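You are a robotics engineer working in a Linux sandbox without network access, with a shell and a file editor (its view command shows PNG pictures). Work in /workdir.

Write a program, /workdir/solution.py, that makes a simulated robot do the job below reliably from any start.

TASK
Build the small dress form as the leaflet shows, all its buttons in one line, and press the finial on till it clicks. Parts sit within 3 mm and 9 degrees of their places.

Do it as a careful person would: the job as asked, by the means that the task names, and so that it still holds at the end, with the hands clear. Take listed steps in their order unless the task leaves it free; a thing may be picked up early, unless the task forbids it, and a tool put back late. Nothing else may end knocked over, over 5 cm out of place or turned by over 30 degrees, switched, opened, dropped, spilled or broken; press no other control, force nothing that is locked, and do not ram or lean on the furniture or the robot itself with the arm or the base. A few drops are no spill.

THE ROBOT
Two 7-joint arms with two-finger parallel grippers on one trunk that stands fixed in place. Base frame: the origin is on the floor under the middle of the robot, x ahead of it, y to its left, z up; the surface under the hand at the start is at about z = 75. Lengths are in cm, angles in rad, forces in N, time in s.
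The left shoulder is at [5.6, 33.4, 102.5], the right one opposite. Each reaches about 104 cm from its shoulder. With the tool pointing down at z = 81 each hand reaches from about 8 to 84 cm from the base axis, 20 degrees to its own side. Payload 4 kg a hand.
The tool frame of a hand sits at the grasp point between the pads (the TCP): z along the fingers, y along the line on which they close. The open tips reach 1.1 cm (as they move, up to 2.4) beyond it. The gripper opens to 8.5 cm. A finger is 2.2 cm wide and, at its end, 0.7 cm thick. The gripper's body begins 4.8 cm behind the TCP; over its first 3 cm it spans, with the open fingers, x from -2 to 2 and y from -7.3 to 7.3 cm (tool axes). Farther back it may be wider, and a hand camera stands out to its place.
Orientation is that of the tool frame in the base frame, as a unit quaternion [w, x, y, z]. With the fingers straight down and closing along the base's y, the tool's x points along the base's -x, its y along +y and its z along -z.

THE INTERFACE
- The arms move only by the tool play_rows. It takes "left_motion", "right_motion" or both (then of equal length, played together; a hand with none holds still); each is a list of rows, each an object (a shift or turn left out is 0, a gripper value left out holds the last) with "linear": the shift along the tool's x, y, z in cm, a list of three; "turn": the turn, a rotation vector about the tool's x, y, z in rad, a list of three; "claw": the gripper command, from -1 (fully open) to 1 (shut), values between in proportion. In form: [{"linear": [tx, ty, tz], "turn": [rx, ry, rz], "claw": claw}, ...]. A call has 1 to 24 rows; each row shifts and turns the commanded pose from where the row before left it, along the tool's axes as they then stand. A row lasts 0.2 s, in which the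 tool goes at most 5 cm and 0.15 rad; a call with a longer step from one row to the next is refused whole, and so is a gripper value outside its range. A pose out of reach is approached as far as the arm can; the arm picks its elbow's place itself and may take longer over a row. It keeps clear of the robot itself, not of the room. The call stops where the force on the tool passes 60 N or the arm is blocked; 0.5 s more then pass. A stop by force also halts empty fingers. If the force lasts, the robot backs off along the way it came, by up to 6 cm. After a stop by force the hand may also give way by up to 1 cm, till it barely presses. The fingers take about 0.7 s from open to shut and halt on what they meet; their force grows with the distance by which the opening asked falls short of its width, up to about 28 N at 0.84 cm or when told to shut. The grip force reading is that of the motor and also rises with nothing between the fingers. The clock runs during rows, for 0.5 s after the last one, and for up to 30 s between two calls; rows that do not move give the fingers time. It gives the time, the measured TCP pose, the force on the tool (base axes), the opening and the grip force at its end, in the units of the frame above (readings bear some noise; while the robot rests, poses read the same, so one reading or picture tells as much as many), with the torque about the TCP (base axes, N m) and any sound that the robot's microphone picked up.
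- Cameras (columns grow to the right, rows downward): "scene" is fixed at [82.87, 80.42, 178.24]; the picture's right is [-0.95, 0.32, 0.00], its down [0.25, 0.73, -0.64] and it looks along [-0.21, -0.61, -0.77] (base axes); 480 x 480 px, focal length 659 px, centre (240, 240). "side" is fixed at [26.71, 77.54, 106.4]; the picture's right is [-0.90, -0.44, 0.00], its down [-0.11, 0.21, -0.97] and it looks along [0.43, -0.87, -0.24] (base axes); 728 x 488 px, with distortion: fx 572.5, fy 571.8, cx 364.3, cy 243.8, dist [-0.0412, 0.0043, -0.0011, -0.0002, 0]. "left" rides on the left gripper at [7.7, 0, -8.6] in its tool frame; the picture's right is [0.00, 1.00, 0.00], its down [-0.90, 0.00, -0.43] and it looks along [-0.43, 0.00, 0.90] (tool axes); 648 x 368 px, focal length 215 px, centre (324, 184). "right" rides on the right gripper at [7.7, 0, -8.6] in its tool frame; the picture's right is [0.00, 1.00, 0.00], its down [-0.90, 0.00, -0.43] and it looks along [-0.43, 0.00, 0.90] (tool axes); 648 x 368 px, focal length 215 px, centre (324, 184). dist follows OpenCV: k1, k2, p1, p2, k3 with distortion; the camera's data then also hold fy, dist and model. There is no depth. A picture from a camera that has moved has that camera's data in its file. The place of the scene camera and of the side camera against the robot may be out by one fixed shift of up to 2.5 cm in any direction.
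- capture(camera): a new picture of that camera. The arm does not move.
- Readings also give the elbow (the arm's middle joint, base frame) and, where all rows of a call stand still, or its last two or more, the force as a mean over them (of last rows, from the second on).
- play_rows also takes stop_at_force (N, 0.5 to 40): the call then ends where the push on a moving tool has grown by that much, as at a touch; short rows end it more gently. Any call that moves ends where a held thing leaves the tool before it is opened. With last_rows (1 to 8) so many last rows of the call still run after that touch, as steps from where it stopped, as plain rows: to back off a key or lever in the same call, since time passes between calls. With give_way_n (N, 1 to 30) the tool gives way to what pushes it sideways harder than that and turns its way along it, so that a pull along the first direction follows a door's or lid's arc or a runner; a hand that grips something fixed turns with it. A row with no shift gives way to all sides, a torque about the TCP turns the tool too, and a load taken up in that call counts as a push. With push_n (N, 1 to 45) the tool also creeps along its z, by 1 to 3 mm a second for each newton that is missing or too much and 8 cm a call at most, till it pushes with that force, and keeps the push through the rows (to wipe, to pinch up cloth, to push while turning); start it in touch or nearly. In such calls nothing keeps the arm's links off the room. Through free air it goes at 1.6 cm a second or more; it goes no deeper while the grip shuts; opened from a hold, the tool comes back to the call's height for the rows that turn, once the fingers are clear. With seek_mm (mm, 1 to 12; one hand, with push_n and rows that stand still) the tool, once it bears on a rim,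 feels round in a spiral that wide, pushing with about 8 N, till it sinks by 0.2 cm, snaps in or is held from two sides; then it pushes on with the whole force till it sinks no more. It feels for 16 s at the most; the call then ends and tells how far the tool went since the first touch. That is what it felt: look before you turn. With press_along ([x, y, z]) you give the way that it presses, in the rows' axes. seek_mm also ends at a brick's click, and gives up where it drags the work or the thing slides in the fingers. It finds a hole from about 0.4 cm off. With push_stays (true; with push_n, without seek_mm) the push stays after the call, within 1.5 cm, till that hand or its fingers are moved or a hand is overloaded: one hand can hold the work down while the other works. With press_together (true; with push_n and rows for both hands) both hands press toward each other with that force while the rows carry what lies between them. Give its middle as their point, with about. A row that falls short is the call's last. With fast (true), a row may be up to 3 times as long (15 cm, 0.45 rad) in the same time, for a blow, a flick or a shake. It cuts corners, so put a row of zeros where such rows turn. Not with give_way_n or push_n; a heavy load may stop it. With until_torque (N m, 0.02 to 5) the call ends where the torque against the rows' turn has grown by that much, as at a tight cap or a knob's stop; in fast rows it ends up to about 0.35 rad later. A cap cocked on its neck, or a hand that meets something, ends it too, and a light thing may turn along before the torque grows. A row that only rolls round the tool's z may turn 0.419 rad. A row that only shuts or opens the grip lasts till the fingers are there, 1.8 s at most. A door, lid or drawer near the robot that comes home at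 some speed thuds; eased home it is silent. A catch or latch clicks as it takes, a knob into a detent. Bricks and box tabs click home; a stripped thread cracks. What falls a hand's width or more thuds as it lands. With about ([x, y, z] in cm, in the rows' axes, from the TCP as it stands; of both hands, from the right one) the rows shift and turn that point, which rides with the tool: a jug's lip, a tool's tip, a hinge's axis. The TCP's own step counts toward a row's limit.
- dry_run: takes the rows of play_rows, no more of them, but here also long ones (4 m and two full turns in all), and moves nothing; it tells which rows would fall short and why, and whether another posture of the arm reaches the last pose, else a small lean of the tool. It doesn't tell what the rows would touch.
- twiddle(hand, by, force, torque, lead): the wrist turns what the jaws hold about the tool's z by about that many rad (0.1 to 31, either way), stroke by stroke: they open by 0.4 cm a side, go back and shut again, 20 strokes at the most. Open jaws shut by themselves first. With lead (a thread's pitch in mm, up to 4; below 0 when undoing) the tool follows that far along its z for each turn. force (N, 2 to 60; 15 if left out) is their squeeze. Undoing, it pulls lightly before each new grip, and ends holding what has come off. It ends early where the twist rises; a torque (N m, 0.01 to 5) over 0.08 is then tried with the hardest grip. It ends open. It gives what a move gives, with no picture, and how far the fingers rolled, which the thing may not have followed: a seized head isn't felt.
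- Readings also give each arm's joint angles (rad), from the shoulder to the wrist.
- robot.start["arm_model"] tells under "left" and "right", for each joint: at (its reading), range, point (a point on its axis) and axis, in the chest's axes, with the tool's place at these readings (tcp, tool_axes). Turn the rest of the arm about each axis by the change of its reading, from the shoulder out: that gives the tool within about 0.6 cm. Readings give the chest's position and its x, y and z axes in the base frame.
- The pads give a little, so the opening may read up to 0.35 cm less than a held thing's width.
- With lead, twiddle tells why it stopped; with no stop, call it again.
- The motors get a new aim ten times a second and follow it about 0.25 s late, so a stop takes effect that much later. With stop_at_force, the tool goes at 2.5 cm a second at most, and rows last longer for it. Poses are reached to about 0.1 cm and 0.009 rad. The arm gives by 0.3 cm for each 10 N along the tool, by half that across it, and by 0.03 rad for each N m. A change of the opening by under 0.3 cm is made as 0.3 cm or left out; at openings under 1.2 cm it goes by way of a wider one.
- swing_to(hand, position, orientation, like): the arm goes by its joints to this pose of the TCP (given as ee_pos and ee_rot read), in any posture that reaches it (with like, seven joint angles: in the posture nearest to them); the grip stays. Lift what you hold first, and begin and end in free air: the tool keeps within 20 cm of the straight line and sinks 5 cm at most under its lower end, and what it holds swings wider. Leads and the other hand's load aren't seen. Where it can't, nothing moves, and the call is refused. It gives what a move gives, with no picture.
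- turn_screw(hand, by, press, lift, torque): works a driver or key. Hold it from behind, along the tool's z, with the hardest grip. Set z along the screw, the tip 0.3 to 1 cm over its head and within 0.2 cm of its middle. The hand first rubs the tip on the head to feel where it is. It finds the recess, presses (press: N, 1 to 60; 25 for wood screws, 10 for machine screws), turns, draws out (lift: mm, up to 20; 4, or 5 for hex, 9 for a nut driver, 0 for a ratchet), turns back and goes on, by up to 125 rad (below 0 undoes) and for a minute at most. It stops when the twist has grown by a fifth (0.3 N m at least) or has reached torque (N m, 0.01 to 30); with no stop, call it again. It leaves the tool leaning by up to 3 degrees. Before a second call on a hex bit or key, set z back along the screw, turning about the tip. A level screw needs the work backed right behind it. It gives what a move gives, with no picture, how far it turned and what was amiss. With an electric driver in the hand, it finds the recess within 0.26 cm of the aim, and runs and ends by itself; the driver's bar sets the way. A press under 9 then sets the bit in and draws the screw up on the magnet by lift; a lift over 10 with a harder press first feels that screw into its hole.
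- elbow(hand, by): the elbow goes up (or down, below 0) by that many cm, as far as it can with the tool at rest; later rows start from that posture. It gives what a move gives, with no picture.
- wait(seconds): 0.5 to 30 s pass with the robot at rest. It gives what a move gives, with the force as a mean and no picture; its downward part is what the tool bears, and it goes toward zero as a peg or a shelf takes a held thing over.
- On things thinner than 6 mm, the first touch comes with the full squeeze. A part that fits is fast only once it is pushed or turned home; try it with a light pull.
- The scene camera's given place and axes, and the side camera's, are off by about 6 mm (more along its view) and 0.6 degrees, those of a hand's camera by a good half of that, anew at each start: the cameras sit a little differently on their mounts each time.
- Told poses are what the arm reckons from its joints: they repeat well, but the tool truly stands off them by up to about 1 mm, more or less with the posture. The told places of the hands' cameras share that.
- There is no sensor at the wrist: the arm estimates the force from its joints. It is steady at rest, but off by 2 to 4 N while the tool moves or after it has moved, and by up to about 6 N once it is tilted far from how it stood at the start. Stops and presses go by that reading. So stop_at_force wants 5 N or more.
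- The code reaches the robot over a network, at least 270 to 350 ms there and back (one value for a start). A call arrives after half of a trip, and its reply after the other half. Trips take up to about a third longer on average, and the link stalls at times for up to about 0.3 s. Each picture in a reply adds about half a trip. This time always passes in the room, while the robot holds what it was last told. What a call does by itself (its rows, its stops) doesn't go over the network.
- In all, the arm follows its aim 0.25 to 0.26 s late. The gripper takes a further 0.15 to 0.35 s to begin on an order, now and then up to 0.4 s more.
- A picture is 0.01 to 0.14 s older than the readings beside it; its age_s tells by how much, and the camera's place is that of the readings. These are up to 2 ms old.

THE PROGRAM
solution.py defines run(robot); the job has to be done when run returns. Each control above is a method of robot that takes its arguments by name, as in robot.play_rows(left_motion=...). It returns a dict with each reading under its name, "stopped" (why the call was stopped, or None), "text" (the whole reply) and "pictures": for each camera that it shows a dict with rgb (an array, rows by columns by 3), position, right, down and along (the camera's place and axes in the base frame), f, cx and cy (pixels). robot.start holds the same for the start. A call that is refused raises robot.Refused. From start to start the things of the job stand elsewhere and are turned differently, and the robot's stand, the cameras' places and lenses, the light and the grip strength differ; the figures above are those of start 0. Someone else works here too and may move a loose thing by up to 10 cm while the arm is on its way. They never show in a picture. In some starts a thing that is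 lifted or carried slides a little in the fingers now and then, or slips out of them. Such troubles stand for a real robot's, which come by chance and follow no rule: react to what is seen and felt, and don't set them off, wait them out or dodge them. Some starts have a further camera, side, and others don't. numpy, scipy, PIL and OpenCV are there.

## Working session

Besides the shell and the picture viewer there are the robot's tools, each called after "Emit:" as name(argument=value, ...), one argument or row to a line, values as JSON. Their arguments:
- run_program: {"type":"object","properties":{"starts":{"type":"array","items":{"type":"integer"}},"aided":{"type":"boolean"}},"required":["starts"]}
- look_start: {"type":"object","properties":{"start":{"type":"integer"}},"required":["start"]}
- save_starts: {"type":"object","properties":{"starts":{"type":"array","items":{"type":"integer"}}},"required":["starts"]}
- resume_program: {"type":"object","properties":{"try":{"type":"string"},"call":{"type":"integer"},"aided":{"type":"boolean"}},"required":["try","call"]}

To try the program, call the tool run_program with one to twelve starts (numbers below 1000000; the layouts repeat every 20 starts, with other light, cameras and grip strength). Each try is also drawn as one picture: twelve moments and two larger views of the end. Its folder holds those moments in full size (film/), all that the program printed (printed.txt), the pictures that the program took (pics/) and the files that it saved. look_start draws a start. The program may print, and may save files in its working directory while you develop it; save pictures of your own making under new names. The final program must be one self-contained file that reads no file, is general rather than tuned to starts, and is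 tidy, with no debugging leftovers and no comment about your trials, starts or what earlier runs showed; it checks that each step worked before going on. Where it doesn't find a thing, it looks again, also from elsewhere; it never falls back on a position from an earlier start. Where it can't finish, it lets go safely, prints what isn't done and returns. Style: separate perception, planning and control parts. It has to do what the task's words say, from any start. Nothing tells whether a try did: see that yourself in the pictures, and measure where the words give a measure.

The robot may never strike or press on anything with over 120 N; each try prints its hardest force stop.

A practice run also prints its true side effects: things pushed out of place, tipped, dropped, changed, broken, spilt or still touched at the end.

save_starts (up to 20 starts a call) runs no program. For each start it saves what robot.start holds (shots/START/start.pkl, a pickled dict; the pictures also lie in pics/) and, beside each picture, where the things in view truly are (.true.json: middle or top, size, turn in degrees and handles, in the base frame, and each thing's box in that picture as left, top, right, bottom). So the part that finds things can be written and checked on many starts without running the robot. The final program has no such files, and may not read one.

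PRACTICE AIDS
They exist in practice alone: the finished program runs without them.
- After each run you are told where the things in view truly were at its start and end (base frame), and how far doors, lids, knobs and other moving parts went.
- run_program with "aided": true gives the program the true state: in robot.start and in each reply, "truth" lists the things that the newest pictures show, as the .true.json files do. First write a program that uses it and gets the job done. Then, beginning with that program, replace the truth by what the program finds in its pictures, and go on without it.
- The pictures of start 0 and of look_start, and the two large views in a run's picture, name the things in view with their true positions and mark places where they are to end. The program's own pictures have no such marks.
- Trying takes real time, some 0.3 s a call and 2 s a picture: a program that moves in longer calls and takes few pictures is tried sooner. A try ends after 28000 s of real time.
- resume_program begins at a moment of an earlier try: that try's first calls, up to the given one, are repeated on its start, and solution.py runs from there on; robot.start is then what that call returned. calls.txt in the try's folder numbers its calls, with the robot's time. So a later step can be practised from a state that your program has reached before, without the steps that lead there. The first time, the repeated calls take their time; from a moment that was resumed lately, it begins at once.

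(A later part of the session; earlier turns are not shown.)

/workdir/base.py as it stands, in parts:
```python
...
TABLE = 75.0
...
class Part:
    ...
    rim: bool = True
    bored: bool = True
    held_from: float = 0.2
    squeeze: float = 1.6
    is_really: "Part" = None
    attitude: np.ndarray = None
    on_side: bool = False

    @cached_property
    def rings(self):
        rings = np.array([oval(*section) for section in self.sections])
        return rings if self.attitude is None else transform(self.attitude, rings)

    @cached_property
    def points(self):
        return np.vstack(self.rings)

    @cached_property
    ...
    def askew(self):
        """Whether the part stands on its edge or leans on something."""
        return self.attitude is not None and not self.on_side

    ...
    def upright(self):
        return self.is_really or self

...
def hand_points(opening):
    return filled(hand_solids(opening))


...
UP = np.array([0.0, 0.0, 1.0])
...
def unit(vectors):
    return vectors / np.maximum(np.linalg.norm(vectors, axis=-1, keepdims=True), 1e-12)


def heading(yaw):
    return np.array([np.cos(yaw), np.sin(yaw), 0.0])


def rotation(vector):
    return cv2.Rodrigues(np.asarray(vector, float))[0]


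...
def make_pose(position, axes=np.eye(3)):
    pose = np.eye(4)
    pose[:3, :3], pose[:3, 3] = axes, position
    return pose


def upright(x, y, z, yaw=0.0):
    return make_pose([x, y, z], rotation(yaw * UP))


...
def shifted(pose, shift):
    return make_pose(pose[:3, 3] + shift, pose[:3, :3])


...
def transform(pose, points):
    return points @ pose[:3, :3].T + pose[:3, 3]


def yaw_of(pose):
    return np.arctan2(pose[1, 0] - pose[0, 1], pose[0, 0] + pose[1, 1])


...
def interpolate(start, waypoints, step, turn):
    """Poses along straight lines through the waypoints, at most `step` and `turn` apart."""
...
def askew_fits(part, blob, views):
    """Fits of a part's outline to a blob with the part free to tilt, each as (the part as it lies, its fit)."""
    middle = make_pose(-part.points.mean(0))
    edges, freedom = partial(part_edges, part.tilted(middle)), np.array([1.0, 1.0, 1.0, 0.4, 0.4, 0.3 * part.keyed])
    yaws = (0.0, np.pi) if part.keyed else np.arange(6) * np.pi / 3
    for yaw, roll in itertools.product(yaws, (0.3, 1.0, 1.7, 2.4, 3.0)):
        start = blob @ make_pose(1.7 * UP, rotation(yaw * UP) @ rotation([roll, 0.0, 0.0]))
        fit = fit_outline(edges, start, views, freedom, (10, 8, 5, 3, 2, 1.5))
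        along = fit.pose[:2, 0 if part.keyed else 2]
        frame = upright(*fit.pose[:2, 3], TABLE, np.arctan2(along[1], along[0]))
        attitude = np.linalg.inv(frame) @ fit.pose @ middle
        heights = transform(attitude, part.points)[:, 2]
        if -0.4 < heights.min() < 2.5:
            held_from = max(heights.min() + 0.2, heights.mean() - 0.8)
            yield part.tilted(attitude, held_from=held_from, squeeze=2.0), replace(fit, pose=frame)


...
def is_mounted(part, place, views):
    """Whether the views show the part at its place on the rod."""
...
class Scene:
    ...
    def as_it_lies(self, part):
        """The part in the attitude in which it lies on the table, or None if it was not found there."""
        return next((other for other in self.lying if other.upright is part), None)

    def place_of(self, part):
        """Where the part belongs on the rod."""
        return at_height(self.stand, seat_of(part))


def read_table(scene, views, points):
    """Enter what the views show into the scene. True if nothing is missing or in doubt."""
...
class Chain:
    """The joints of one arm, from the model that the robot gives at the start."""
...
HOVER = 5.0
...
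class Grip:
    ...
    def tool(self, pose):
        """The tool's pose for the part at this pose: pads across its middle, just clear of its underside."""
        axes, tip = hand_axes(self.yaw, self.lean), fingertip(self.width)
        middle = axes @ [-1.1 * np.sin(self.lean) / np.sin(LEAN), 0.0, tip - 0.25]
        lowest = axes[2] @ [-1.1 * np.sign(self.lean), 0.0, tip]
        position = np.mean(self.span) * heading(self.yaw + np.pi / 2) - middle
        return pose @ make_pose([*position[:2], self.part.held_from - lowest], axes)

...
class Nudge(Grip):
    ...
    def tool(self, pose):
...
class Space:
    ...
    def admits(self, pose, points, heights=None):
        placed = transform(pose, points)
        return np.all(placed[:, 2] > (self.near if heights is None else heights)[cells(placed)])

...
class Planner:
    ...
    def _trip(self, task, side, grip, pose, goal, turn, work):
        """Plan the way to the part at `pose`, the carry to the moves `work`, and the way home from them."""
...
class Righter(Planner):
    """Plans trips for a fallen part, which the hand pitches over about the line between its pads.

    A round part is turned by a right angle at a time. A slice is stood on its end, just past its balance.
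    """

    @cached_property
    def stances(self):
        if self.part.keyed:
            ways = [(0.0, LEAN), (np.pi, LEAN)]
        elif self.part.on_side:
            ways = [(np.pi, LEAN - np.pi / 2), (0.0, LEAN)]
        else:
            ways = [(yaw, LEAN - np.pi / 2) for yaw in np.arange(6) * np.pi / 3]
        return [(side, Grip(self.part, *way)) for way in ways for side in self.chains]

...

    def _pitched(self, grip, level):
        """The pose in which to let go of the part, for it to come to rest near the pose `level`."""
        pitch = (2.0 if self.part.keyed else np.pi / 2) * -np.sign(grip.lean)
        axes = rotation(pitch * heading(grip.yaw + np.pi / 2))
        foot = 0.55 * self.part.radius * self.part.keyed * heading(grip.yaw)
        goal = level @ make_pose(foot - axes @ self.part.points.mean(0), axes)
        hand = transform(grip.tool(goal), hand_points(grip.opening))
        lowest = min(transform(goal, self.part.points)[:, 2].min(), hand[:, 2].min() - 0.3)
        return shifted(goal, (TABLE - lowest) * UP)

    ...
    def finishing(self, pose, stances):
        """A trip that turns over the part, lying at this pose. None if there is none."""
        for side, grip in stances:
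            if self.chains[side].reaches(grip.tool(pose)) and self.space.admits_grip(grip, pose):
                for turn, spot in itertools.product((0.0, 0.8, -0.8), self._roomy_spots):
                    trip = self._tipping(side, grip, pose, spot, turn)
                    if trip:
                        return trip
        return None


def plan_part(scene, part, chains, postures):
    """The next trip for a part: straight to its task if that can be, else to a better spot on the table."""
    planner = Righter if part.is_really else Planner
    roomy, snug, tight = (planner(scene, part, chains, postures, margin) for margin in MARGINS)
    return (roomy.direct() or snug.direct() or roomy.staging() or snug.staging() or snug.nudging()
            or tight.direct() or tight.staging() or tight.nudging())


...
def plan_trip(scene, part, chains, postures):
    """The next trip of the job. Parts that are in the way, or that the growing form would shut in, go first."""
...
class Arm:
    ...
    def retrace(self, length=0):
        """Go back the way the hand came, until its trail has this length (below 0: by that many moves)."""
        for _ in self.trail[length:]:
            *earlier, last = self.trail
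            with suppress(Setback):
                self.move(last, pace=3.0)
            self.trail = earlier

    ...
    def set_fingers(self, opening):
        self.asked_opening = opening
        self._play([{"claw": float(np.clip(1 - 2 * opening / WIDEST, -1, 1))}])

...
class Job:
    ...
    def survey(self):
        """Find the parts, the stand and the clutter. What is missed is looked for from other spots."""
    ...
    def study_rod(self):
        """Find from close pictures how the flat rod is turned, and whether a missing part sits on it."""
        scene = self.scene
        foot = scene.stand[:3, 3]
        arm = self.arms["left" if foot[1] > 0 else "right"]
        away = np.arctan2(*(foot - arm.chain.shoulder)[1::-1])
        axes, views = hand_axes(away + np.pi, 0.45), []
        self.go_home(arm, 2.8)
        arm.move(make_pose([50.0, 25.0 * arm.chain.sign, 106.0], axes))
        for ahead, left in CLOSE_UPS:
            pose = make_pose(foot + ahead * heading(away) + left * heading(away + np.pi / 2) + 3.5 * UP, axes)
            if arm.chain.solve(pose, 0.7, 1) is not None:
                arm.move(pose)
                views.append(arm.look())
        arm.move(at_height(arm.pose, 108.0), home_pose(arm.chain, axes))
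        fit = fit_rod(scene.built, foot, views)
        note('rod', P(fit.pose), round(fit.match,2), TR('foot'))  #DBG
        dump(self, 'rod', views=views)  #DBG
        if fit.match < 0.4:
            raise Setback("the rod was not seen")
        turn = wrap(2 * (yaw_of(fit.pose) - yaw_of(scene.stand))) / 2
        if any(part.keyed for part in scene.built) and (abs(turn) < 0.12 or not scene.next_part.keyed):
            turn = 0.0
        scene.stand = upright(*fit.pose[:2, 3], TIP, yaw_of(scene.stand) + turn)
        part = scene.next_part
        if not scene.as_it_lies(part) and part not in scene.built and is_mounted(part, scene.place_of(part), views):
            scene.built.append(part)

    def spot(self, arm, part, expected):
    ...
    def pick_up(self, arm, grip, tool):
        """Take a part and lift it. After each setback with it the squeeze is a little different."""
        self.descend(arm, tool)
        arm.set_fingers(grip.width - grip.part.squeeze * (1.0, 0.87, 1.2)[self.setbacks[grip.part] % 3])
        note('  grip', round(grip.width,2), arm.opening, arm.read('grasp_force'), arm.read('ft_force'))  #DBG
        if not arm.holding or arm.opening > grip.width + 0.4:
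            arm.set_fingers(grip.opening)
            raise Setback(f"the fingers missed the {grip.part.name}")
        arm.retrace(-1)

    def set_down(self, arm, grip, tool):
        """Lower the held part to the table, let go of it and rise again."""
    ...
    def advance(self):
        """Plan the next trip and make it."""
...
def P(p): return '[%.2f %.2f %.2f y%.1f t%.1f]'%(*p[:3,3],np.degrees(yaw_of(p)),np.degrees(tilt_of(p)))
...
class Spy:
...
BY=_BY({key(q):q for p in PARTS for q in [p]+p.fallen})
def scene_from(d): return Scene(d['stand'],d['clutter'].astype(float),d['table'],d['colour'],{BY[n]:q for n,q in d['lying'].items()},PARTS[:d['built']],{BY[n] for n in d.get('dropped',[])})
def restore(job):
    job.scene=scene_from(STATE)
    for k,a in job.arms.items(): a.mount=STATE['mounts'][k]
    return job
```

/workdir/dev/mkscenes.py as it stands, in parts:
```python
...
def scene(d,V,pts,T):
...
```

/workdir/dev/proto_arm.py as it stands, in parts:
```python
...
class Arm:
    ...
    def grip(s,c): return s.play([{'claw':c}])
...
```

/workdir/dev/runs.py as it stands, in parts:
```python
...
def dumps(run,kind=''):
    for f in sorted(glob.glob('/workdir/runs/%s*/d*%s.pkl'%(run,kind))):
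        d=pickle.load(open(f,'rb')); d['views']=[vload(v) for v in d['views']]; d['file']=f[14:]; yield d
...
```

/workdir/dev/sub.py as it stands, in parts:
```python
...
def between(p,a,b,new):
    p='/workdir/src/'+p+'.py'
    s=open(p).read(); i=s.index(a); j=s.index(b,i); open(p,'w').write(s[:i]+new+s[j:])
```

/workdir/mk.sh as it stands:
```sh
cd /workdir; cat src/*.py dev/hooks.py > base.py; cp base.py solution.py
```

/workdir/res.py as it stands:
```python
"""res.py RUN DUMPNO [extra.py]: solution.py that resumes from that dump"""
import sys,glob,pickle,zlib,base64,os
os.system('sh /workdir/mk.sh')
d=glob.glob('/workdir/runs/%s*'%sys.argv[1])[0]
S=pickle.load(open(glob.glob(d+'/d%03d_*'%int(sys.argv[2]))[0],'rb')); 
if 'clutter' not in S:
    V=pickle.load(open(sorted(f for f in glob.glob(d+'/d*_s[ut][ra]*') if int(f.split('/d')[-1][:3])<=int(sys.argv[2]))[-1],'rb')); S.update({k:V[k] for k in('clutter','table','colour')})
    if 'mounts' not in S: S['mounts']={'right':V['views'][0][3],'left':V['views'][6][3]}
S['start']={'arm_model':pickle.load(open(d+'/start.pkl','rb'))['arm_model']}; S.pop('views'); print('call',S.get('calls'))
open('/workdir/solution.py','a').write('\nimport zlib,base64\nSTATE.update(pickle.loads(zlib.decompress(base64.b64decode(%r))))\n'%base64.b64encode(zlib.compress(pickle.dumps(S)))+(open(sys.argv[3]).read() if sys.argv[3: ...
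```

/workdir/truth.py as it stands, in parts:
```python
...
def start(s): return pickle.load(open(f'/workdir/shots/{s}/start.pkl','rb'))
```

```bash
cd /workdir && cat > /tmp/e.py <<'EOF'
import sys; sys.path.insert(0,'/workdir')
from dev.sub import *
between('42_plan','    def _pitched(self, grip, level):','    @cached_property\n    def _roomy_spots','''    def _pitch(self, grip):
        """The rotation vector by which to pitch the part, and how far to set it off from where it is to end."""
        pitch = (2.0 if self.part.keyed else np.pi / 2) * -np.sign(grip.lean)
        return pitch * heading(grip.yaw + np.pi / 2), 0.55 * self.part.radius * self.part.keyed * heading(grip.yaw)

    def _pitched(self, grip, level):
        """The pose in which to let go of the part, for it to come to rest near the pose `level`."""
        pitch, offset = self._pitch(grip)
        goal = level @ make_pose(offset, rotation(pitch)) @ make_pose(-self.part.points.mean(0))
        hand = transform(grip.tool(goal), hand_points(grip.opening))
        lowest = min(transform(goal, self.part.points)[:, 2].min(), hand[:, 2].min() - 0.3)
        return shifted(goal, (TABLE - lowest) * UP)

    def _tipping(self, side, grip, pose, spot, turn):
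        level = upright(*spot, TABLE, yaw_of(pose) + turn)
        goal = self._pitched(grip, level)
        high, down = grip.tool(shifted(level, 10.0 * UP)), grip.tool(goal)
        up_along_pads = unit(UP - down[2, 1] * down[:3, 1])
        over = shifted(down, HOVER * up_along_pads)
        if all(self.space.admits(tool, grip.loaded) for tool in interpolate(down, [over, high], 2.0, 0.12)):
            trip = self._trip("tip", side, grip, pose, goal, turn, [high, over, down, over])
            return trip and replace(trip, carry=trip.carry + [over])
        return None

''')
sub('42_plan','''    A round part is turned by a right angle at a time. A slice is stood on its end, just past its balance.
    """
''','''    A round part is turned by a right angle at a time. A slice is stood on its end, just past its balance.
    """

    turns = (0.0, 0.8, -0.8)
''')
sub('42_plan','itertools.product((0.0, 0.8, -0.8), self._roomy_spots)','itertools.product(self.turns, self._roomy_spots)')
sub('42_plan','''def plan_part(scene, part, chains, postures):''','''class Leveller(Righter):
    """Plans trips for a part that lies askew. It is taken from above and let go where it can sink onto a face."""

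    turns = (0.0, 0.8, -0.8, 1.6, -1.6, 2.4, -2.4)

    @cached_property
    def stances(self):
        return self.upright_grips

    def _pitch(self, grip):
        axis = self.part.attitude[:3, 2]
        on_edge = abs(axis[2]) < 0.7
        return 0.7 * on_edge * unit(np.cross(axis, UP)), np.zeros(3)


def plan_part(scene, part, chains, postures):''')
sub('42_plan','planner = Righter if part.is_really else Planner','planner = Leveller if part.askew else Righter if part.is_really else Planner')
sub('60_job','''        arm.set_fingers(grip.opening)
        arm.retrace(mark)

    def put_back''','''        arm.set_fingers(grip.opening)
        del arm.trail[mark + 1:]
        arm.retrace(mark)

    def put_back''')
sub('60_job','''        if not scene.as_it_lies(part) and part not in scene.built and is_mounted(part, scene.place_of(part), views):
            scene.built.append(part)
''','''        if part not in scene.lying and part not in scene.built and is_mounted(part, scene.place_of(part), views):
            scene.lying.pop(scene.as_it_lies(part), None)
            scene.built.append(part)
''')
EOF
python /tmp/e.py && sh mk.sh && cat > t.py <<'EOF'
from dev.runs import *
import base; base.note=print
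run='028_start111'
st=pickle.load(open('runs/%s/start.pkl'%run,'rb'))
chains={s:Chain(st,s) for s in ('right','left')}
d=list(dumps(run,'survey'))[1]
sc=scene_from(d); base.TRUE.update(d['truth']); V=d['views'][:12]
print(d['file'],read_table(sc,V,np.vstack(d['points'])))
p=sc.as_it_lies(BY['shoulder slice']); print(p.attitude,p.held_from)
t0=time.time(); trip=plan_trip(sc,BY['shoulder slice'],chains,d['joints']); print(time.time()-t0)
print(trip.task,trip.side,trip.grip.yaw,trip.grip.lean,trip.grip.width,P(trip.source),P(trip.goal),P(trip.goal@p.attitude))
print(transform(trip.goal,p.points)[:,2].min(), trip.grip.tool(trip.goal))
for w in trip.carry: print(P(w))
print(pickle.load(open('runs/028_start111/d073_spot.pkl','rb'))['calls'],d['calls'])
EOF
python t.py; grep -n -B3 -A8 "SETBACK" runs/028_start111/log.txt | head -40 | cut -c1-200; cat src/40_chain.py | head -30
```

```text
  sureness shoulder slice 2.9
028_start111/d024_survey.pkl True
None 0.2
0.4395027160644531
45-  mounted <0.05 0.01 -0.01 | 0.0 0.0 -0.2> 0.85 0.72 T[67.7, 10.2, 83.5] y-6.0 t0 T[67.6, 10.1, 87.2] y175.0 t0
46-491.8 call 217 d 22 green slice shift left lean 0.0 yaw 0.0 to [44.50 18.00 75.00 y-5.7 t0.0]
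47-  spot green slice moved [0.76 0.07] score 0.0 0.13 [43.19 19.17 75.02 y-164.6 t0.0] T[51.2, 12.6, 75.8] y-158.0 t0
48:SETBACK 518.0 the green slice is not where it should be
49-  sureness shoulder slice 2.9
50-survey 617.7 missing [] fallen []
51-rod fits [(0.87, 174), (0.86, 177), (0.86, 175), (0.79, 108), (0.78, 115), (0.77, 58)]
52-rod [67.71 10.24 99.46 y174.5 t0.0] 0.86 T[67.6, 10.1, 87.2] y175.0 t0
53-657.6 call 297 d 26 green slice shift left lean 0.0 yaw 0.0 to [52.00 12.00 75.00 y-5.7 t0.0]
54-  spot green slice moved [0.02 0.  ] score 0.8 0.86 [51.26 12.72 74.94 y-157.6 t0.0] T[51.2, 12.6, 75.8] y-158.0 t0
55-  grip 5.24 4.99 22.4 [ 2.4 -0.9  1.7]
56-  down [ 0.04 -0.07  0.11] [ 1.1 -0.5  4.7] 4.99
--
106-  spot teal slice moved [0.09 0.  ] score 0.9 0.95 [64.68 -35.54 75.02 y-77.6 t0.0] T[64.1, -35.6, 75.8] y-78.0 t0
107-  grip 5.7 5.39 34.0 [0.9 0.9 2.1]
108-    ! 1117.7 {} stopped in row 5 (right hand): the held thing left the tool; the commanded pose is now the measured one
109:SETBACK 1133.0 the teal slice has slipped out
110-    option teal slice False False 0.81 [64.02 -35.66 75.01 y-78.2 t0.0] T[63.4, -35.8, 75.8] y-78.0 t0
111-  sureness shoulder slice 2.7
112-survey 1220.5 missing [] fallen []
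113-rod fits [(0.75, 176), (0.75, 175), (0.75, 173), (0.67, 160), (0.65, 117), (0.65, 107)]
114-rod [67.73 10.23 99.47 y174.3 t0.1] 0.74 T[67.6, 10.2, 87.2] y175.0 t0
115-1259.9 call 574 d 55 teal slice shift right lean 0.0 yaw 0.0 to [65.50 -4.50 75.00 y-5.7 t0.0]
116-  spot teal slice moved [0.09 0.  ] score 0.89 0.95 [63.94 -35.71 75.01 y-78.2 t0.0] T[63.4, -35.8, 75.8] y-78.0 t0
117-  grip 5.7 5.42 31.6 [ 1.3 -2.3  3.2]
--
152-  grip 3.82 3.69 41.1 [2.1 0.7 0.1]
153-    ! 1562.6 {} stopped in row 5 (left hand): the held thing left the tool; the commanded pose is now the measured one
154-    short left 11.3 0.008 [-0.45  0.98 -1.14  2.19 -0.69 -1.12  1.05]
155:SETBACK 1581.5 the left arm fell short: stopped in row 5 (left hand): the held thing left the tool; the commanded pose is now the measured one
156-survey 1784.8 missing ['shoulder slice'] fallen []
157-rod fits [(0.75, 176), (0.75, 172), (0.73, 0), (0.69, 156), (0.68, 119), (0.66, 138)]
158-rod [67.74 10.26 99.48 y-5.3 t0.0] 0.72 T[67.6, 10.2, 87.2] y175.0 t0
159-  mounted <0.06 0.01 0.02 | -0.0 -0.1 -0.1> 0.48 0.22 T[66.0, 22.2, 76.7] y26.0 t106 T[67.6, 10.2, 87.2] y175.0 t0
160:SETBACK 1827.6 no way was found to the shoulder slice
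161-survey 2027.7 missing ['shoulder slice'] fallen []
162-rod fits [(0.74, 173), (0.73, 176), (0.71, 1), (0.68, 158), (0.67, 118), (0.65, 107)]
163-rod [67.74 10.25 99.46 y174.4 t0.0] 0.71 T[67.6, 10.2, 87.2] y175.0 t0
164-  mounted <0.07 0.02 -0.01 | 0.0 -0.1 0.0> 0.46 0.2 T[66.0, 22.2, 76.7] y26.0 t106 T[67.6, 10.2, 87.2] y175.0 t0
165:SETBACK 2071.1 no way was found to the shoulder slice


# ======================================================================================
# Planning: the arm's joints, the room that the hand needs, and the choice of grips.
# ======================================================================================

class Chain:
    """The joints of one arm, from the model that the robot gives at the start."""

    MARGIN = np.array([0.15, 0.15, 0.15, 0.1, 0.15, 0.1, 0.12])

    def __init__(self, start, side):
        model = start["arm_model"][side]
        chest = make_pose(start["chest position"], np.array(start["chest axes"]).T)
        self.sign = 1 if side == "left" else -1
        self.low, self.high = np.array(model["range"]).T + [self.MARGIN, -self.MARGIN]
        self.points = transform(chest, np.array(model["point"] + [model["tcp"]]))
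        self.axes = unit(np.array(model["axis"]) @ chest[:3, :3].T)
        self.tool = Rotation.from_matrix(chest[:3, :3] @ np.array(model["tool_axes"]).T).as_matrix()
        self.points, self.axes, stretched = self.forward(-np.array(model["at"]))
        self.tool = stretched[:3, :3]
        self.shoulder = np.array([*self.points[0, :2], self.points[1, 2]])
        self.upper, self.fore, self.hand = np.diff(self.points[[1, 3, 5, 7], 2])

    def forward(self, joints):
        """The joints' places (and the tool's), the joints' axes and the tool's pose."""
        turned, points, axes = np.eye(3), [self.points[0]], []
        for axis, angle, link in zip(self.axes, joints, np.diff(self.points, axis=0)):
            axes.append(turned @ axis)
            turned = turned @ rotation(axis * angle)Traceback (most recent call last):
  File "/workdir/t.py", line 11, in <module>
    print(trip.task,trip.side,trip.grip.yaw,trip.grip.lean,trip.grip.width,P(trip.source),P(trip.goal),P(trip.goal@p.attitude))
                                                                                                         ~~~~~~~~~^~~~~~~~~~~
ValueError: matmul: Input operand 1 does not have enough dimensions (has 0, gufunc core with signature (n?,k),(k,m?)->(n?,m?) requires 1)
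```

```bash
cd /workdir && sed -i 's/\[1\]$/[-1]/' t.py && python t.py; python res.py 028_start111 72; sed -n 1,400p runs/028_start111/calls.txt | tail -0; awk 'NR>=696 && NR<=725' runs/028_start111/calls.txt | cut -c1-150
```

```text
    askew? shoulder slice 0.4 0.83 (np.float64(0.9), '[65.57 23.17 76.91 y26.1 t106.4]') T[66.0, 22.2, 76.7] y26.0 t106
028_start111/d089_survey.pkl True
[[ 1.    0.01 -0.    0.  ]
 [ 0.   -0.28 -0.96  0.97]
 [-0.01  0.96 -0.28  1.91]
 [ 0.    0.    0.    1.  ]] 0.8301782085227496
0.3932778835296631
tip left 3.141592653589793 0.0 2.922342172590842 [66.00 22.31 75.00 y26.6 t0.0] [56.97 -3.94 76.52 y26.6 t40.1] [56.09 -2.18 77.36 y26.1 t66.3]
75.6098872202433 [[ 0.89  0.34  0.29 56.02]
 [ 0.45 -0.68 -0.58 -2.04]
 [-0.    0.64 -0.76 78.97]
 [ 0.    0.    0.    1.  ]]
[46.00 20.00 106.00 y0.0 t180.0]
[56.48 -2.96 88.24 y0.0 t180.0]
[54.58 0.84 82.79 y26.4 t139.9]
703 1397
call 696
696 1534.0 s play_rows
697 1541.9 s swing_to
698 1542.9 s play_rows
699 1544.3 s play_rows
700 1547.8 s play_rows
701 1551.0 s play_rows
702 1552.3 s wait
703 1552.6 s capture
704 1554.2 s play_rows
705 1557.4 s play_rows
706 1559.0 s play_rows
707 1560.9 s play_rows
708 1562.6 s play_rows
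709 1565.0 s play_rows
710 1567.0 s play_rows
711 1569.0 s play_rows
712 1570.5 s play_rows
713 1572.0 s play_rows
714 1575.8 s play_rows
715 1580.1 s play_rows
716 1581.5 s play_rows
717 1582.8 s play_rows
718 1584.3 s play_rows
719 1592.9 s swing_to
720 1594.2 s play_rows
721 1595.6 s play_rows
722 1604.1 s swing_to
723 1605.3 s play_rows
724 1606.7 s play_rows
725 1608.1 s play_rows
```

```bash
cd /workdir && python res.py 028_start111 74
```

```text
call 812
```

Emit:
resume_program(
  try="028_start111",
  call=718,
  aided=true,
)

```text
start 111: the program ran to its end; ended at 2512 s after 424 calls; force stops 0; side effects: none; picture: runs/029_start111/film.png
truly, at the start (base frame, cm): dress form foot middle [67.6, 10.1, 87.2], turned 175.0 degrees; turned column middle [45.9, -10.4, 76.6], turned -159.0 degrees; hip disc middle [46.1, 8.7, 75.4], turned 82.0 degrees; blue slice middle [55.4, 32.1, 75.8], turned 55.0 degrees; yellow slice middle [43.0, -39.7, 75.8], turned -41.0 degrees; green slice middle [43.6, 18.5, 75.8], turned -169.0 degrees; pink slice middle [65.3, 24.6, 75.8], turned 175.0 degrees; purple slice middle [48.4, -2.5, 75.8], turned -44.0 degrees; orange slice middle [68.0, -3.8, 75.8], turned 89.0 degrees; teal slice middle [64.1, -35.6, 75.8], turned -78.0 degrees; red slice middle [43.1, 31.8, 75.8], turned 78.0 degrees; cream shoulder slice middle [56.7, 20.4, 76.0], turned -81.0 degrees; neck piece middle [73.5, 36.1, 75.7], turned -115.0 degrees; neck ring middle [56.2, 5.6, 75.4], turned -44.0 degrees; top finial middle [57.8, -14.4, 76.3], turned -179.0 degrees; book middle [72.3, -20.7, 78.9], turned -96.0 degrees
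truly, at the end (base frame, cm): dress form foot middle [67.7, 10.2, 87.2], turned 175.0 degrees; turned column middle [67.6, 10.2, 78.6], turned -158.0 degrees; hip disc middle [67.7, 10.2, 80.6], turned 82.0 degrees; blue slice middle [67.7, 10.2, 81.9], turned -5.0 degrees; yellow slice middle [67.7, 10.2, 83.5], turned -6.0 degrees; green slice middle [67.7, 10.2, 85.1], turned -6.0 degrees; pink slice middle [67.7, 10.2, 86.7], turned -6.0 degrees; purple slice middle [67.6, 9.9, 88.2], turned -6.0 degrees; orange slice middle [67.6, 9.6, 89.8], turned -5.0 degrees; teal slice middle [67.6, 9.6, 91.4], turned -5.0 degrees; red slice middle [67.7, 10.0, 93.0], turned -5.0 degrees; cream shoulder slice middle [67.7, 10.2, 94.9], turned -6.0 degrees; neck piece middle [67.7, 10.2, 96.6], turned -120.0 degrees; neck ring middle [67.7, 10.2, 97.8], turned -43.0 degrees; top finial middle [67.7, 10.2, 99.8], turned -178.0 degrees
Setback: no way was found to the shoulder slice.
Done: the form is built and the finial has clicked.
```

```bash
cd /workdir && cut -c1-190 runs/029_start111/log.txt | head -70
```

```text
SETBACK 1584.3 no way was found to the shoulder slice
    askew? shoulder slice 0.4 0.81 (np.float64(0.9), '[65.57 23.18 76.91 y26.3 t106.1]') T[66.0, 22.2, 76.7] y26.0 t106
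survey 1683.9 missing [] fallen [('shoulder slice', False)]
rod fits [(0.74, 175), (0.74, 173), (0.73, 178), (0.65, 155), (0.65, 119), (0.64, 108)]
rod [67.75 10.25 99.47 y-5.6 t0.0] 0.71 T[67.6, 10.2, 87.2] y175.0 t0
  mounted <0.07 0.03 -0.00 | -0.0 -0.1 0.1> 0.47 0.2 T[66.0, 22.2, 76.7] y26.0 t106 T[67.6, 10.2, 87.2] y175.0 t0
1724.3 call 883 d 4 shoulder slice tip left lean 0.0 yaw 3.14 to [56.97 -3.94 76.51 y26.6 t40.1]
  spot shoulder slice moved [0.04 0.  ] score 0.78 0.88 [65.97 22.30 75.00 y26.6 t0.0] T[66.0, 22.2, 76.7] y26.0 t106
  grip 2.91 2.08 41.2 [2.5 1.4 3. ]
  down [-0.05 -0.05 -0.11] [4.1 1.3 0. ] 2.08
    option shoulder slice True False 0.95 [58.39 -7.14 75.01 y-152.6 t0.0] T[58.4, -7.1, 76.0] y28.0 t180
    askew? shoulder slice 0.97 0.0 None T[58.4, -7.1, 76.0] y28.0 t180
survey 1873.9 missing [] fallen [('shoulder slice', False)]
rod fits [(0.74, 175), (0.74, 172), (0.73, 179), (0.67, 156), (0.67, 118), (0.65, 109)]
rod [67.74 10.27 99.47 y174.0 t0.1] 0.72 T[67.6, 10.2, 87.2] y175.0 t0
  mounted <0.05 -0.00 -0.05 | -0.0 0.0 -0.5> 0.47 0.2 T[58.4, -7.1, 76.0] y28.0 t180 T[67.6, 10.2, 87.2] y175.0 t0
1912.6 call 972 d 8 shoulder slice shift left lean 0.0 yaw 0.0 to [58.00 18.00 75.00 y-65.4 t0.0]
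  spot shoulder slice moved [0.14 0.  ] score 0.79 0.82 [58.43 -7.01 75.00 y-152.5 t0.0] T[58.4, -7.1, 76.0] y28.0 t180
  grip 3.82 3.63 40.6 [1.9 0.8 1.4]
  down [ 0.04 -0.07  0.  ] [0.5 0.2 3.1] 3.63
  spot shoulder slice moved [0.1 0. ] score 0.85 0.86 [58.06 17.93 74.99 y-65.6 t0.0] T[58.1, 17.8, 76.0] y115.0 t180
1975.1 call 992 d 11 shoulder slice tip left lean 1.03 yaw 3.14 to [51.77 1.74 79.98 y-111.4 t114.6]
  spot shoulder slice moved [0.1 0. ] score 0.93 0.95 [58.13 17.86 74.99 y-65.4 t0.0] T[58.1, 17.8, 76.0] y115.0 t180
  grip 3.82 3.63 41.2 [2.  1.3 1.6]
  down [-0.02  0.02 -0.08] [-0.5  2.4  3. ] 3.63
    option shoulder slice False False 0.88 [50.12 -2.19 75.00 y-112.9 t0.0] T[50.1, -2.2, 76.0] y-113.0 t0
    askew? shoulder slice 0.9 0.0 None T[50.1, -2.2, 76.0] y-113.0 t0
survey 2128.8 missing [] fallen []
rod fits [(0.71, 175), (0.71, 173), (0.68, 1), (0.67, 157), (0.64, 108), (0.64, 44)]
rod [67.75 10.27 99.47 y-5.5 t0.0] 0.7 T[67.6, 10.2, 87.2] y175.0 t0
2167.6 call 1082 d 15 shoulder slice shift right lean 0.0 yaw 0.0 to [50.50 -1.50 75.00 y-5.7 t0.0]
  spot shoulder slice moved [0.06 0.  ] score 0.84 0.84 [50.08 -2.23 75.00 y-112.7 t0.0] T[50.1, -2.2, 76.0] y-113.0 t0
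  grip 3.82 3.63 40.9 [-0.2 -0.3 -1.4]
  down [-0.05 -0.02 -0.03] [1.3 1.  0.7] 3.63
  spot shoulder slice moved [0.18 0.01] score 0.95 0.96 [50.38 -1.64 75.00 y-6.0 t0.0] T[50.4, -1.6, 76.0] y-6.0 t0
2213.8 call 1101 d 18 shoulder slice mount left lean 1.03 yaw 3.14 to [67.75 10.27 93.90 y-5.7 t0.0]
  spot shoulder slice moved [0.19 0.  ] score 0.97 0.99 [50.49 -1.49 74.99 y-6.0 t0.0] T[50.4, -1.6, 76.0] y-6.0 t0
  grip 3.82 3.69 40.5 [ 1.2  2.  -0.3]
  held <0.00 0.08 -0.04 | -0.0 0.0 0.7> (0.86, 0.88) 247 [57.52 11.38 100.49 y-5.1 t0.5] T[57.4, 11.3, 101.6] y-5.0 t1
  stand [67.81 10.23 99.50 y-5.7 t0.0] 0.8 90 T[67.6, 10.2, 87.2] y175.0 t0
    at 2.87 96.77 [ 1.5  2.2 -0.4] 3.69
    at 0.78 94.68 [ 0.4  2.7 -1. ] 3.69
    at -0.14 93.76 [0.2 2.7 1.4] 3.69
  mounted <-0.02 0.03 -0.01 | 0.0 -0.0 -0.3> 0.81 0.79 T[67.7, 10.2, 94.9] y-6.0 t0 T[67.6, 10.2, 87.2] y175.0 t0
2280.4 call 1132 d 22 neck piece mount right lean 1.03 yaw 3.67 to [67.81 10.23 96.00 y-5.7 t0.0]
  spot neck piece moved [0.02 0.  ] score 0.97 0.98 [73.52 36.14 75.00 y-5.7 t0.0] T[73.5, 36.1, 75.7] y-115.0 t0
  grip 2.62 2.51 41.1 [0.9 0.2 0.7]
  held <-0.04 -0.08 -0.00 | -0.1 0.3 0.0> (0.85, 0.85) 198 [63.09 7.94 100.43 y-5.6 t0.3] T[63.1, 8.0, 101.1] y-119.0 t0
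  stand [67.69 10.21 99.50 y-5.7 t0.0] 0.91 121 T[67.6, 10.2, 87.2] y175.0 t0
    at 0.7 96.7 [ 0.5 -2.1 -2.1] 2.48
    at -0.02 95.98 [ 0.  -2.   1.3] 2.48
  mounted <0.01 0.02 -0.00 | -0.0 -0.0 -0.0> 0.74 0.73 T[67.7, 10.2, 96.6] y-120.0 t0 T[67.7, 10.2, 87.2] y175.0 t0
2349.3 call 1164 d 26 neck ring mount right lean 1.03 yaw 3.67 to [67.69 10.21 97.40 y-5.7 t0.0]
  spot neck ring moved [0.07 0.  ] score 0.99 1.0 [56.23 5.60 75.00 y-5.7 t0.0] T[56.2, 5.6, 75.4] y-44.0 t0
  grip 3.06 3.01 40.9 [-0.4 -0.8 -1.8]
  held <0.01 -0.00 -0.02 | -0.2 0.3 -0.0> (0.9, 0.93) 176 [62.70 7.88 100.49 y-5.8 t0.5] T[62.7, 7.9, 100.9] y-44.0 t0
  stand [67.73 10.21 99.50 y-5.7 t0.0] 0.85 126 T[67.7, 10.2, 87.2] y175.0 t0
    ! 2397.9 {} stopped in row 16 (right hand): touch's line, as far along as 
    at -0.06 97.34 [-2.9 -0.6 -0.9] 3.01
  mounted <-0.06 0.00 -0.02 | -0.0 0.0 0.0> 0.94 0.81 T[67.7, 10.2, 97.8] y-43.0 t0 T[67.7, 10.2, 87.2] y175.0 t0
2409.6 call 1193 d 30 finial mount left lean 1.03 yaw 2.62 to [67.73 10.21 98.30 y-5.7 t0.0]
  spot finial moved [0.11 0.  ] score 0.7 1.0 [57.93 -14.35 75.00 y-5.7 t0.0] T[57.8, -14.4, 76.3] y-179.0 t0
  grip 2.44 2.36 40.8 [ 2.5  0.8 -0.9]
  held <0.04 0.04 -0.01 | -0.1 -0.1 -0.0> (0.8, 0.76) 69 [63.74 13.13 100.51 y-5.5 t0.3] T[63.6, 13.1, 101.9] y-178.0 t0
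  stand [67.83 10.19 99.50 y-5.7 t0.0] 0.79 76 T[67.7, 10.2, 87.2] y175.0 t0
    at 0.2 98.5 [1.2 2.3 6.1] 2.36
  mounted <0.09 -0.06 0.01 | 0.0 -0.0 0.0> 0.82 0.75 T[67.7, 10.1, 99.9] y-178.0 t0 T[67.7, 10.2, 87.2] y175.0 t0
2467.7 call 1221 d 34 finial press right lean 1.5707963267948966 yaw 3.4 to [67.83 10.19 98.30 y-5.7 t0.0]
  mounted <0.18 0.09 0.07 | -0.0 0.0 -0.0> 0.87 0.68 T[67.7, 10.1, 99.9] y-178.0 t0 T[67.7, 10.2, 87.2] y175.0 t0
  touch [ 0.03 -0.01  0.2 ] [-0.8 -1.3  1.6] 0.0
```

View /workdir/runs/029_start111/film.png

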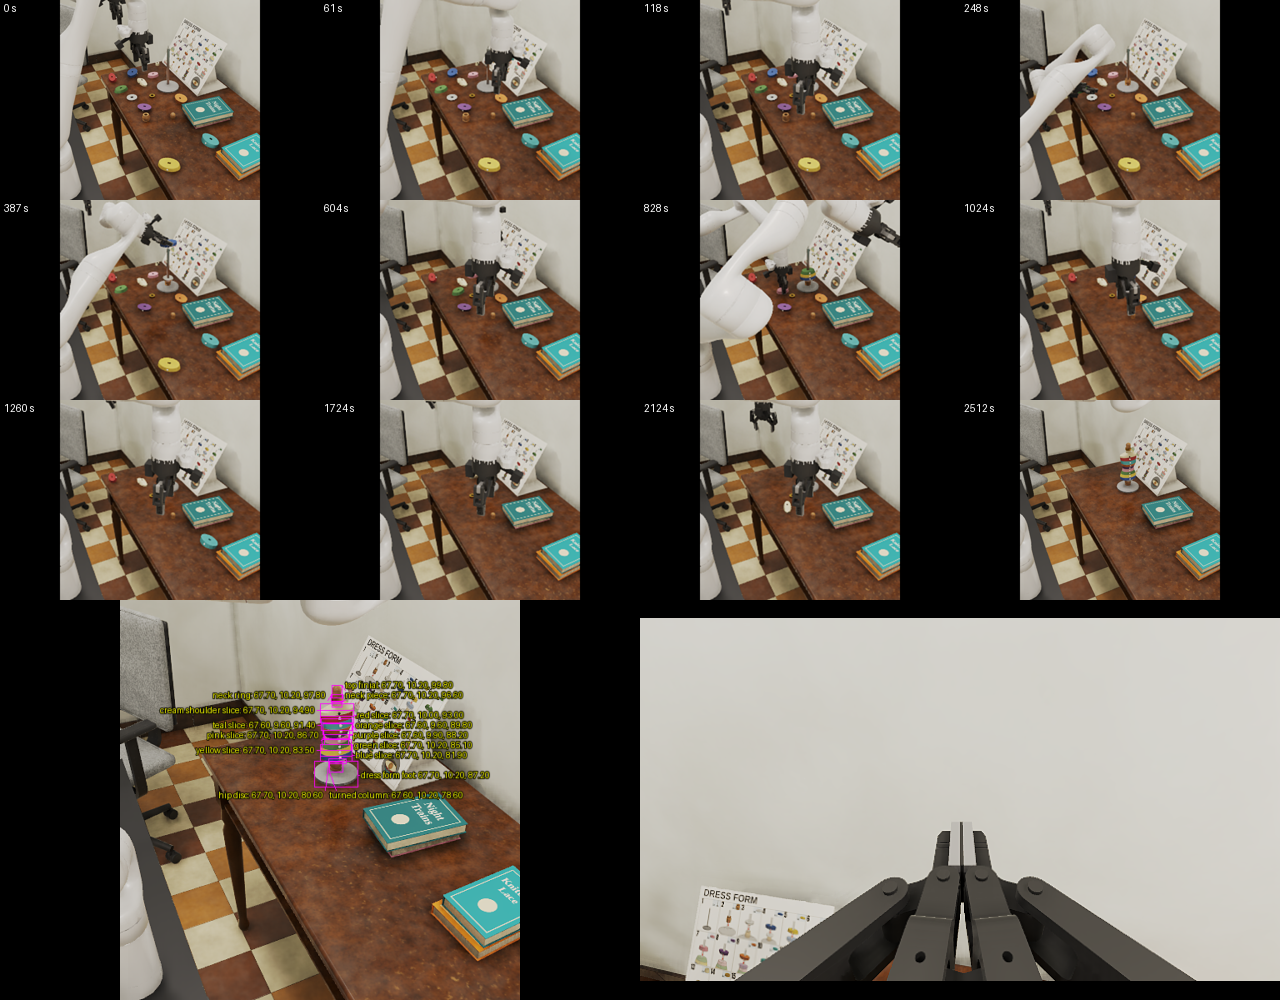

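```bash
cd /workdir && cat > /tmp/e.py <<'EOF'
import sys; sys.path.insert(0,'/workdir')
from dev.sub import *
sub('33_find','held_from = max(heights.min() + 0.2, heights.mean() - 0.8)','held_from = max(heights.min() + 0.2, heights.mean() - 0.8 * attitude[2, 2] ** 2)')
sub('42_plan','return 0.7 * on_edge','return 0.65 * on_edge')
EOF
python /tmp/e.py && sh mk.sh && python t.py && cat > dev/x_one.py <<'EOF'

def run(robot):
    robot = Spy(robot); job = restore(Job(robot))
    job.survey(); job.advance(); job.survey()
EOF
python res.py 028_start111 74 dev/x_one.py
```

```text
    askew? shoulder slice 0.4 0.83 (np.float64(0.9), '[65.57 23.17 76.91 y26.1 t106.4]') T[66.0, 22.2, 76.7] y26.0 t106
028_start111/d089_survey.pkl True
[[ 1.    0.01 -0.    0.  ]
 [ 0.   -0.28 -0.96  0.97]
 [-0.01  0.96 -0.28  1.91]
 [ 0.    0.    0.    1.  ]] 1.5666425009481606
0.3464481830596924
tip left 3.141592653589793 0.0 2.922342172590842 [66.00 22.31 75.00 y26.6 t0.0] [56.94 -3.88 75.85 y26.6 t37.2] [56.08 -2.16 76.78 y26.1 t69.1]
75.0 [[ 0.89  0.36  0.27 55.85]
 [ 0.45 -0.71 -0.54 -1.7 ]
 [-0.    0.61 -0.8  78.99]
 [ 0.    0.    0.    1.  ]]
[46.00 20.00 89.98 y0.0 t180.0]
[56.48 -2.96 88.98 y0.0 t180.0]
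[54.49 1.01 82.97 y26.4 t142.8]
703 1397
call 812
```

Emit:
resume_program(
  try="028_start111",
  call=718,
  aided=true,
)

```text
start 111: the program ran to its end; ended at 1911 s after 160 calls; force stops 0; side effects: none; picture: runs/030_start111/film.png
truly, at the start (base frame, cm): dress form foot middle [67.6, 10.1, 87.2], turned 175.0 degrees; turned column middle [45.9, -10.4, 76.6], turned -159.0 degrees; hip disc middle [46.1, 8.7, 75.4], turned 82.0 degrees; blue slice middle [55.4, 32.1, 75.8], turned 55.0 degrees; yellow slice middle [43.0, -39.7, 75.8], turned -41.0 degrees; green slice middle [43.6, 18.5, 75.8], turned -169.0 degrees; pink slice middle [65.3, 24.6, 75.8], turned 175.0 degrees; purple slice middle [48.4, -2.5, 75.8], turned -44.0 degrees; orange slice middle [68.0, -3.8, 75.8], turned 89.0 degrees; teal slice middle [64.1, -35.6, 75.8], turned -78.0 degrees; red slice middle [43.1, 31.8, 75.8], turned 78.0 degrees; cream shoulder slice middle [56.7, 20.4, 76.0], turned -81.0 degrees; neck piece middle [73.5, 36.1, 75.7], turned -115.0 degrees; neck ring middle [56.2, 5.6, 75.4], turned -44.0 degrees; top finial middle [57.8, -14.4, 76.3], turned -179.0 degrees; book middle [72.3, -20.7, 78.9], turned -96.0 degrees
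truly, at the end (base frame, cm): dress form foot middle [67.6, 10.2, 87.2], turned 175.0 degrees; turned column middle [67.6, 10.2, 78.6], turned -158.0 degrees; hip disc middle [67.7, 10.2, 80.6], turned 82.0 degrees; blue slice middle [67.7, 10.1, 81.9], turned -5.0 degrees; yellow slice middle [67.7, 10.2, 83.5], turned -6.0 degrees; green slice middle [67.7, 10.2, 85.1], turned -6.0 degrees; pink slice middle [67.7, 10.1, 86.7], turned -6.0 degrees; purple slice middle [67.6, 9.9, 88.2], turned -6.0 degrees; orange slice middle [67.6, 9.6, 89.8], turned -5.0 degrees; teal slice middle [67.6, 9.6, 91.4], turned -5.0 degrees; red slice middle [67.7, 10.0, 93.0], turned -6.0 degrees; cream shoulder slice middle [56.0, -2.2, 76.0], turned 26.0 degrees; neck piece middle [73.5, 36.1, 75.7], turned -115.0 degrees; neck ring middle [56.2, 5.6, 75.4], turned -44.0 degrees; top finial middle [57.8, -14.4, 76.3], turned -179.0 degrees
```

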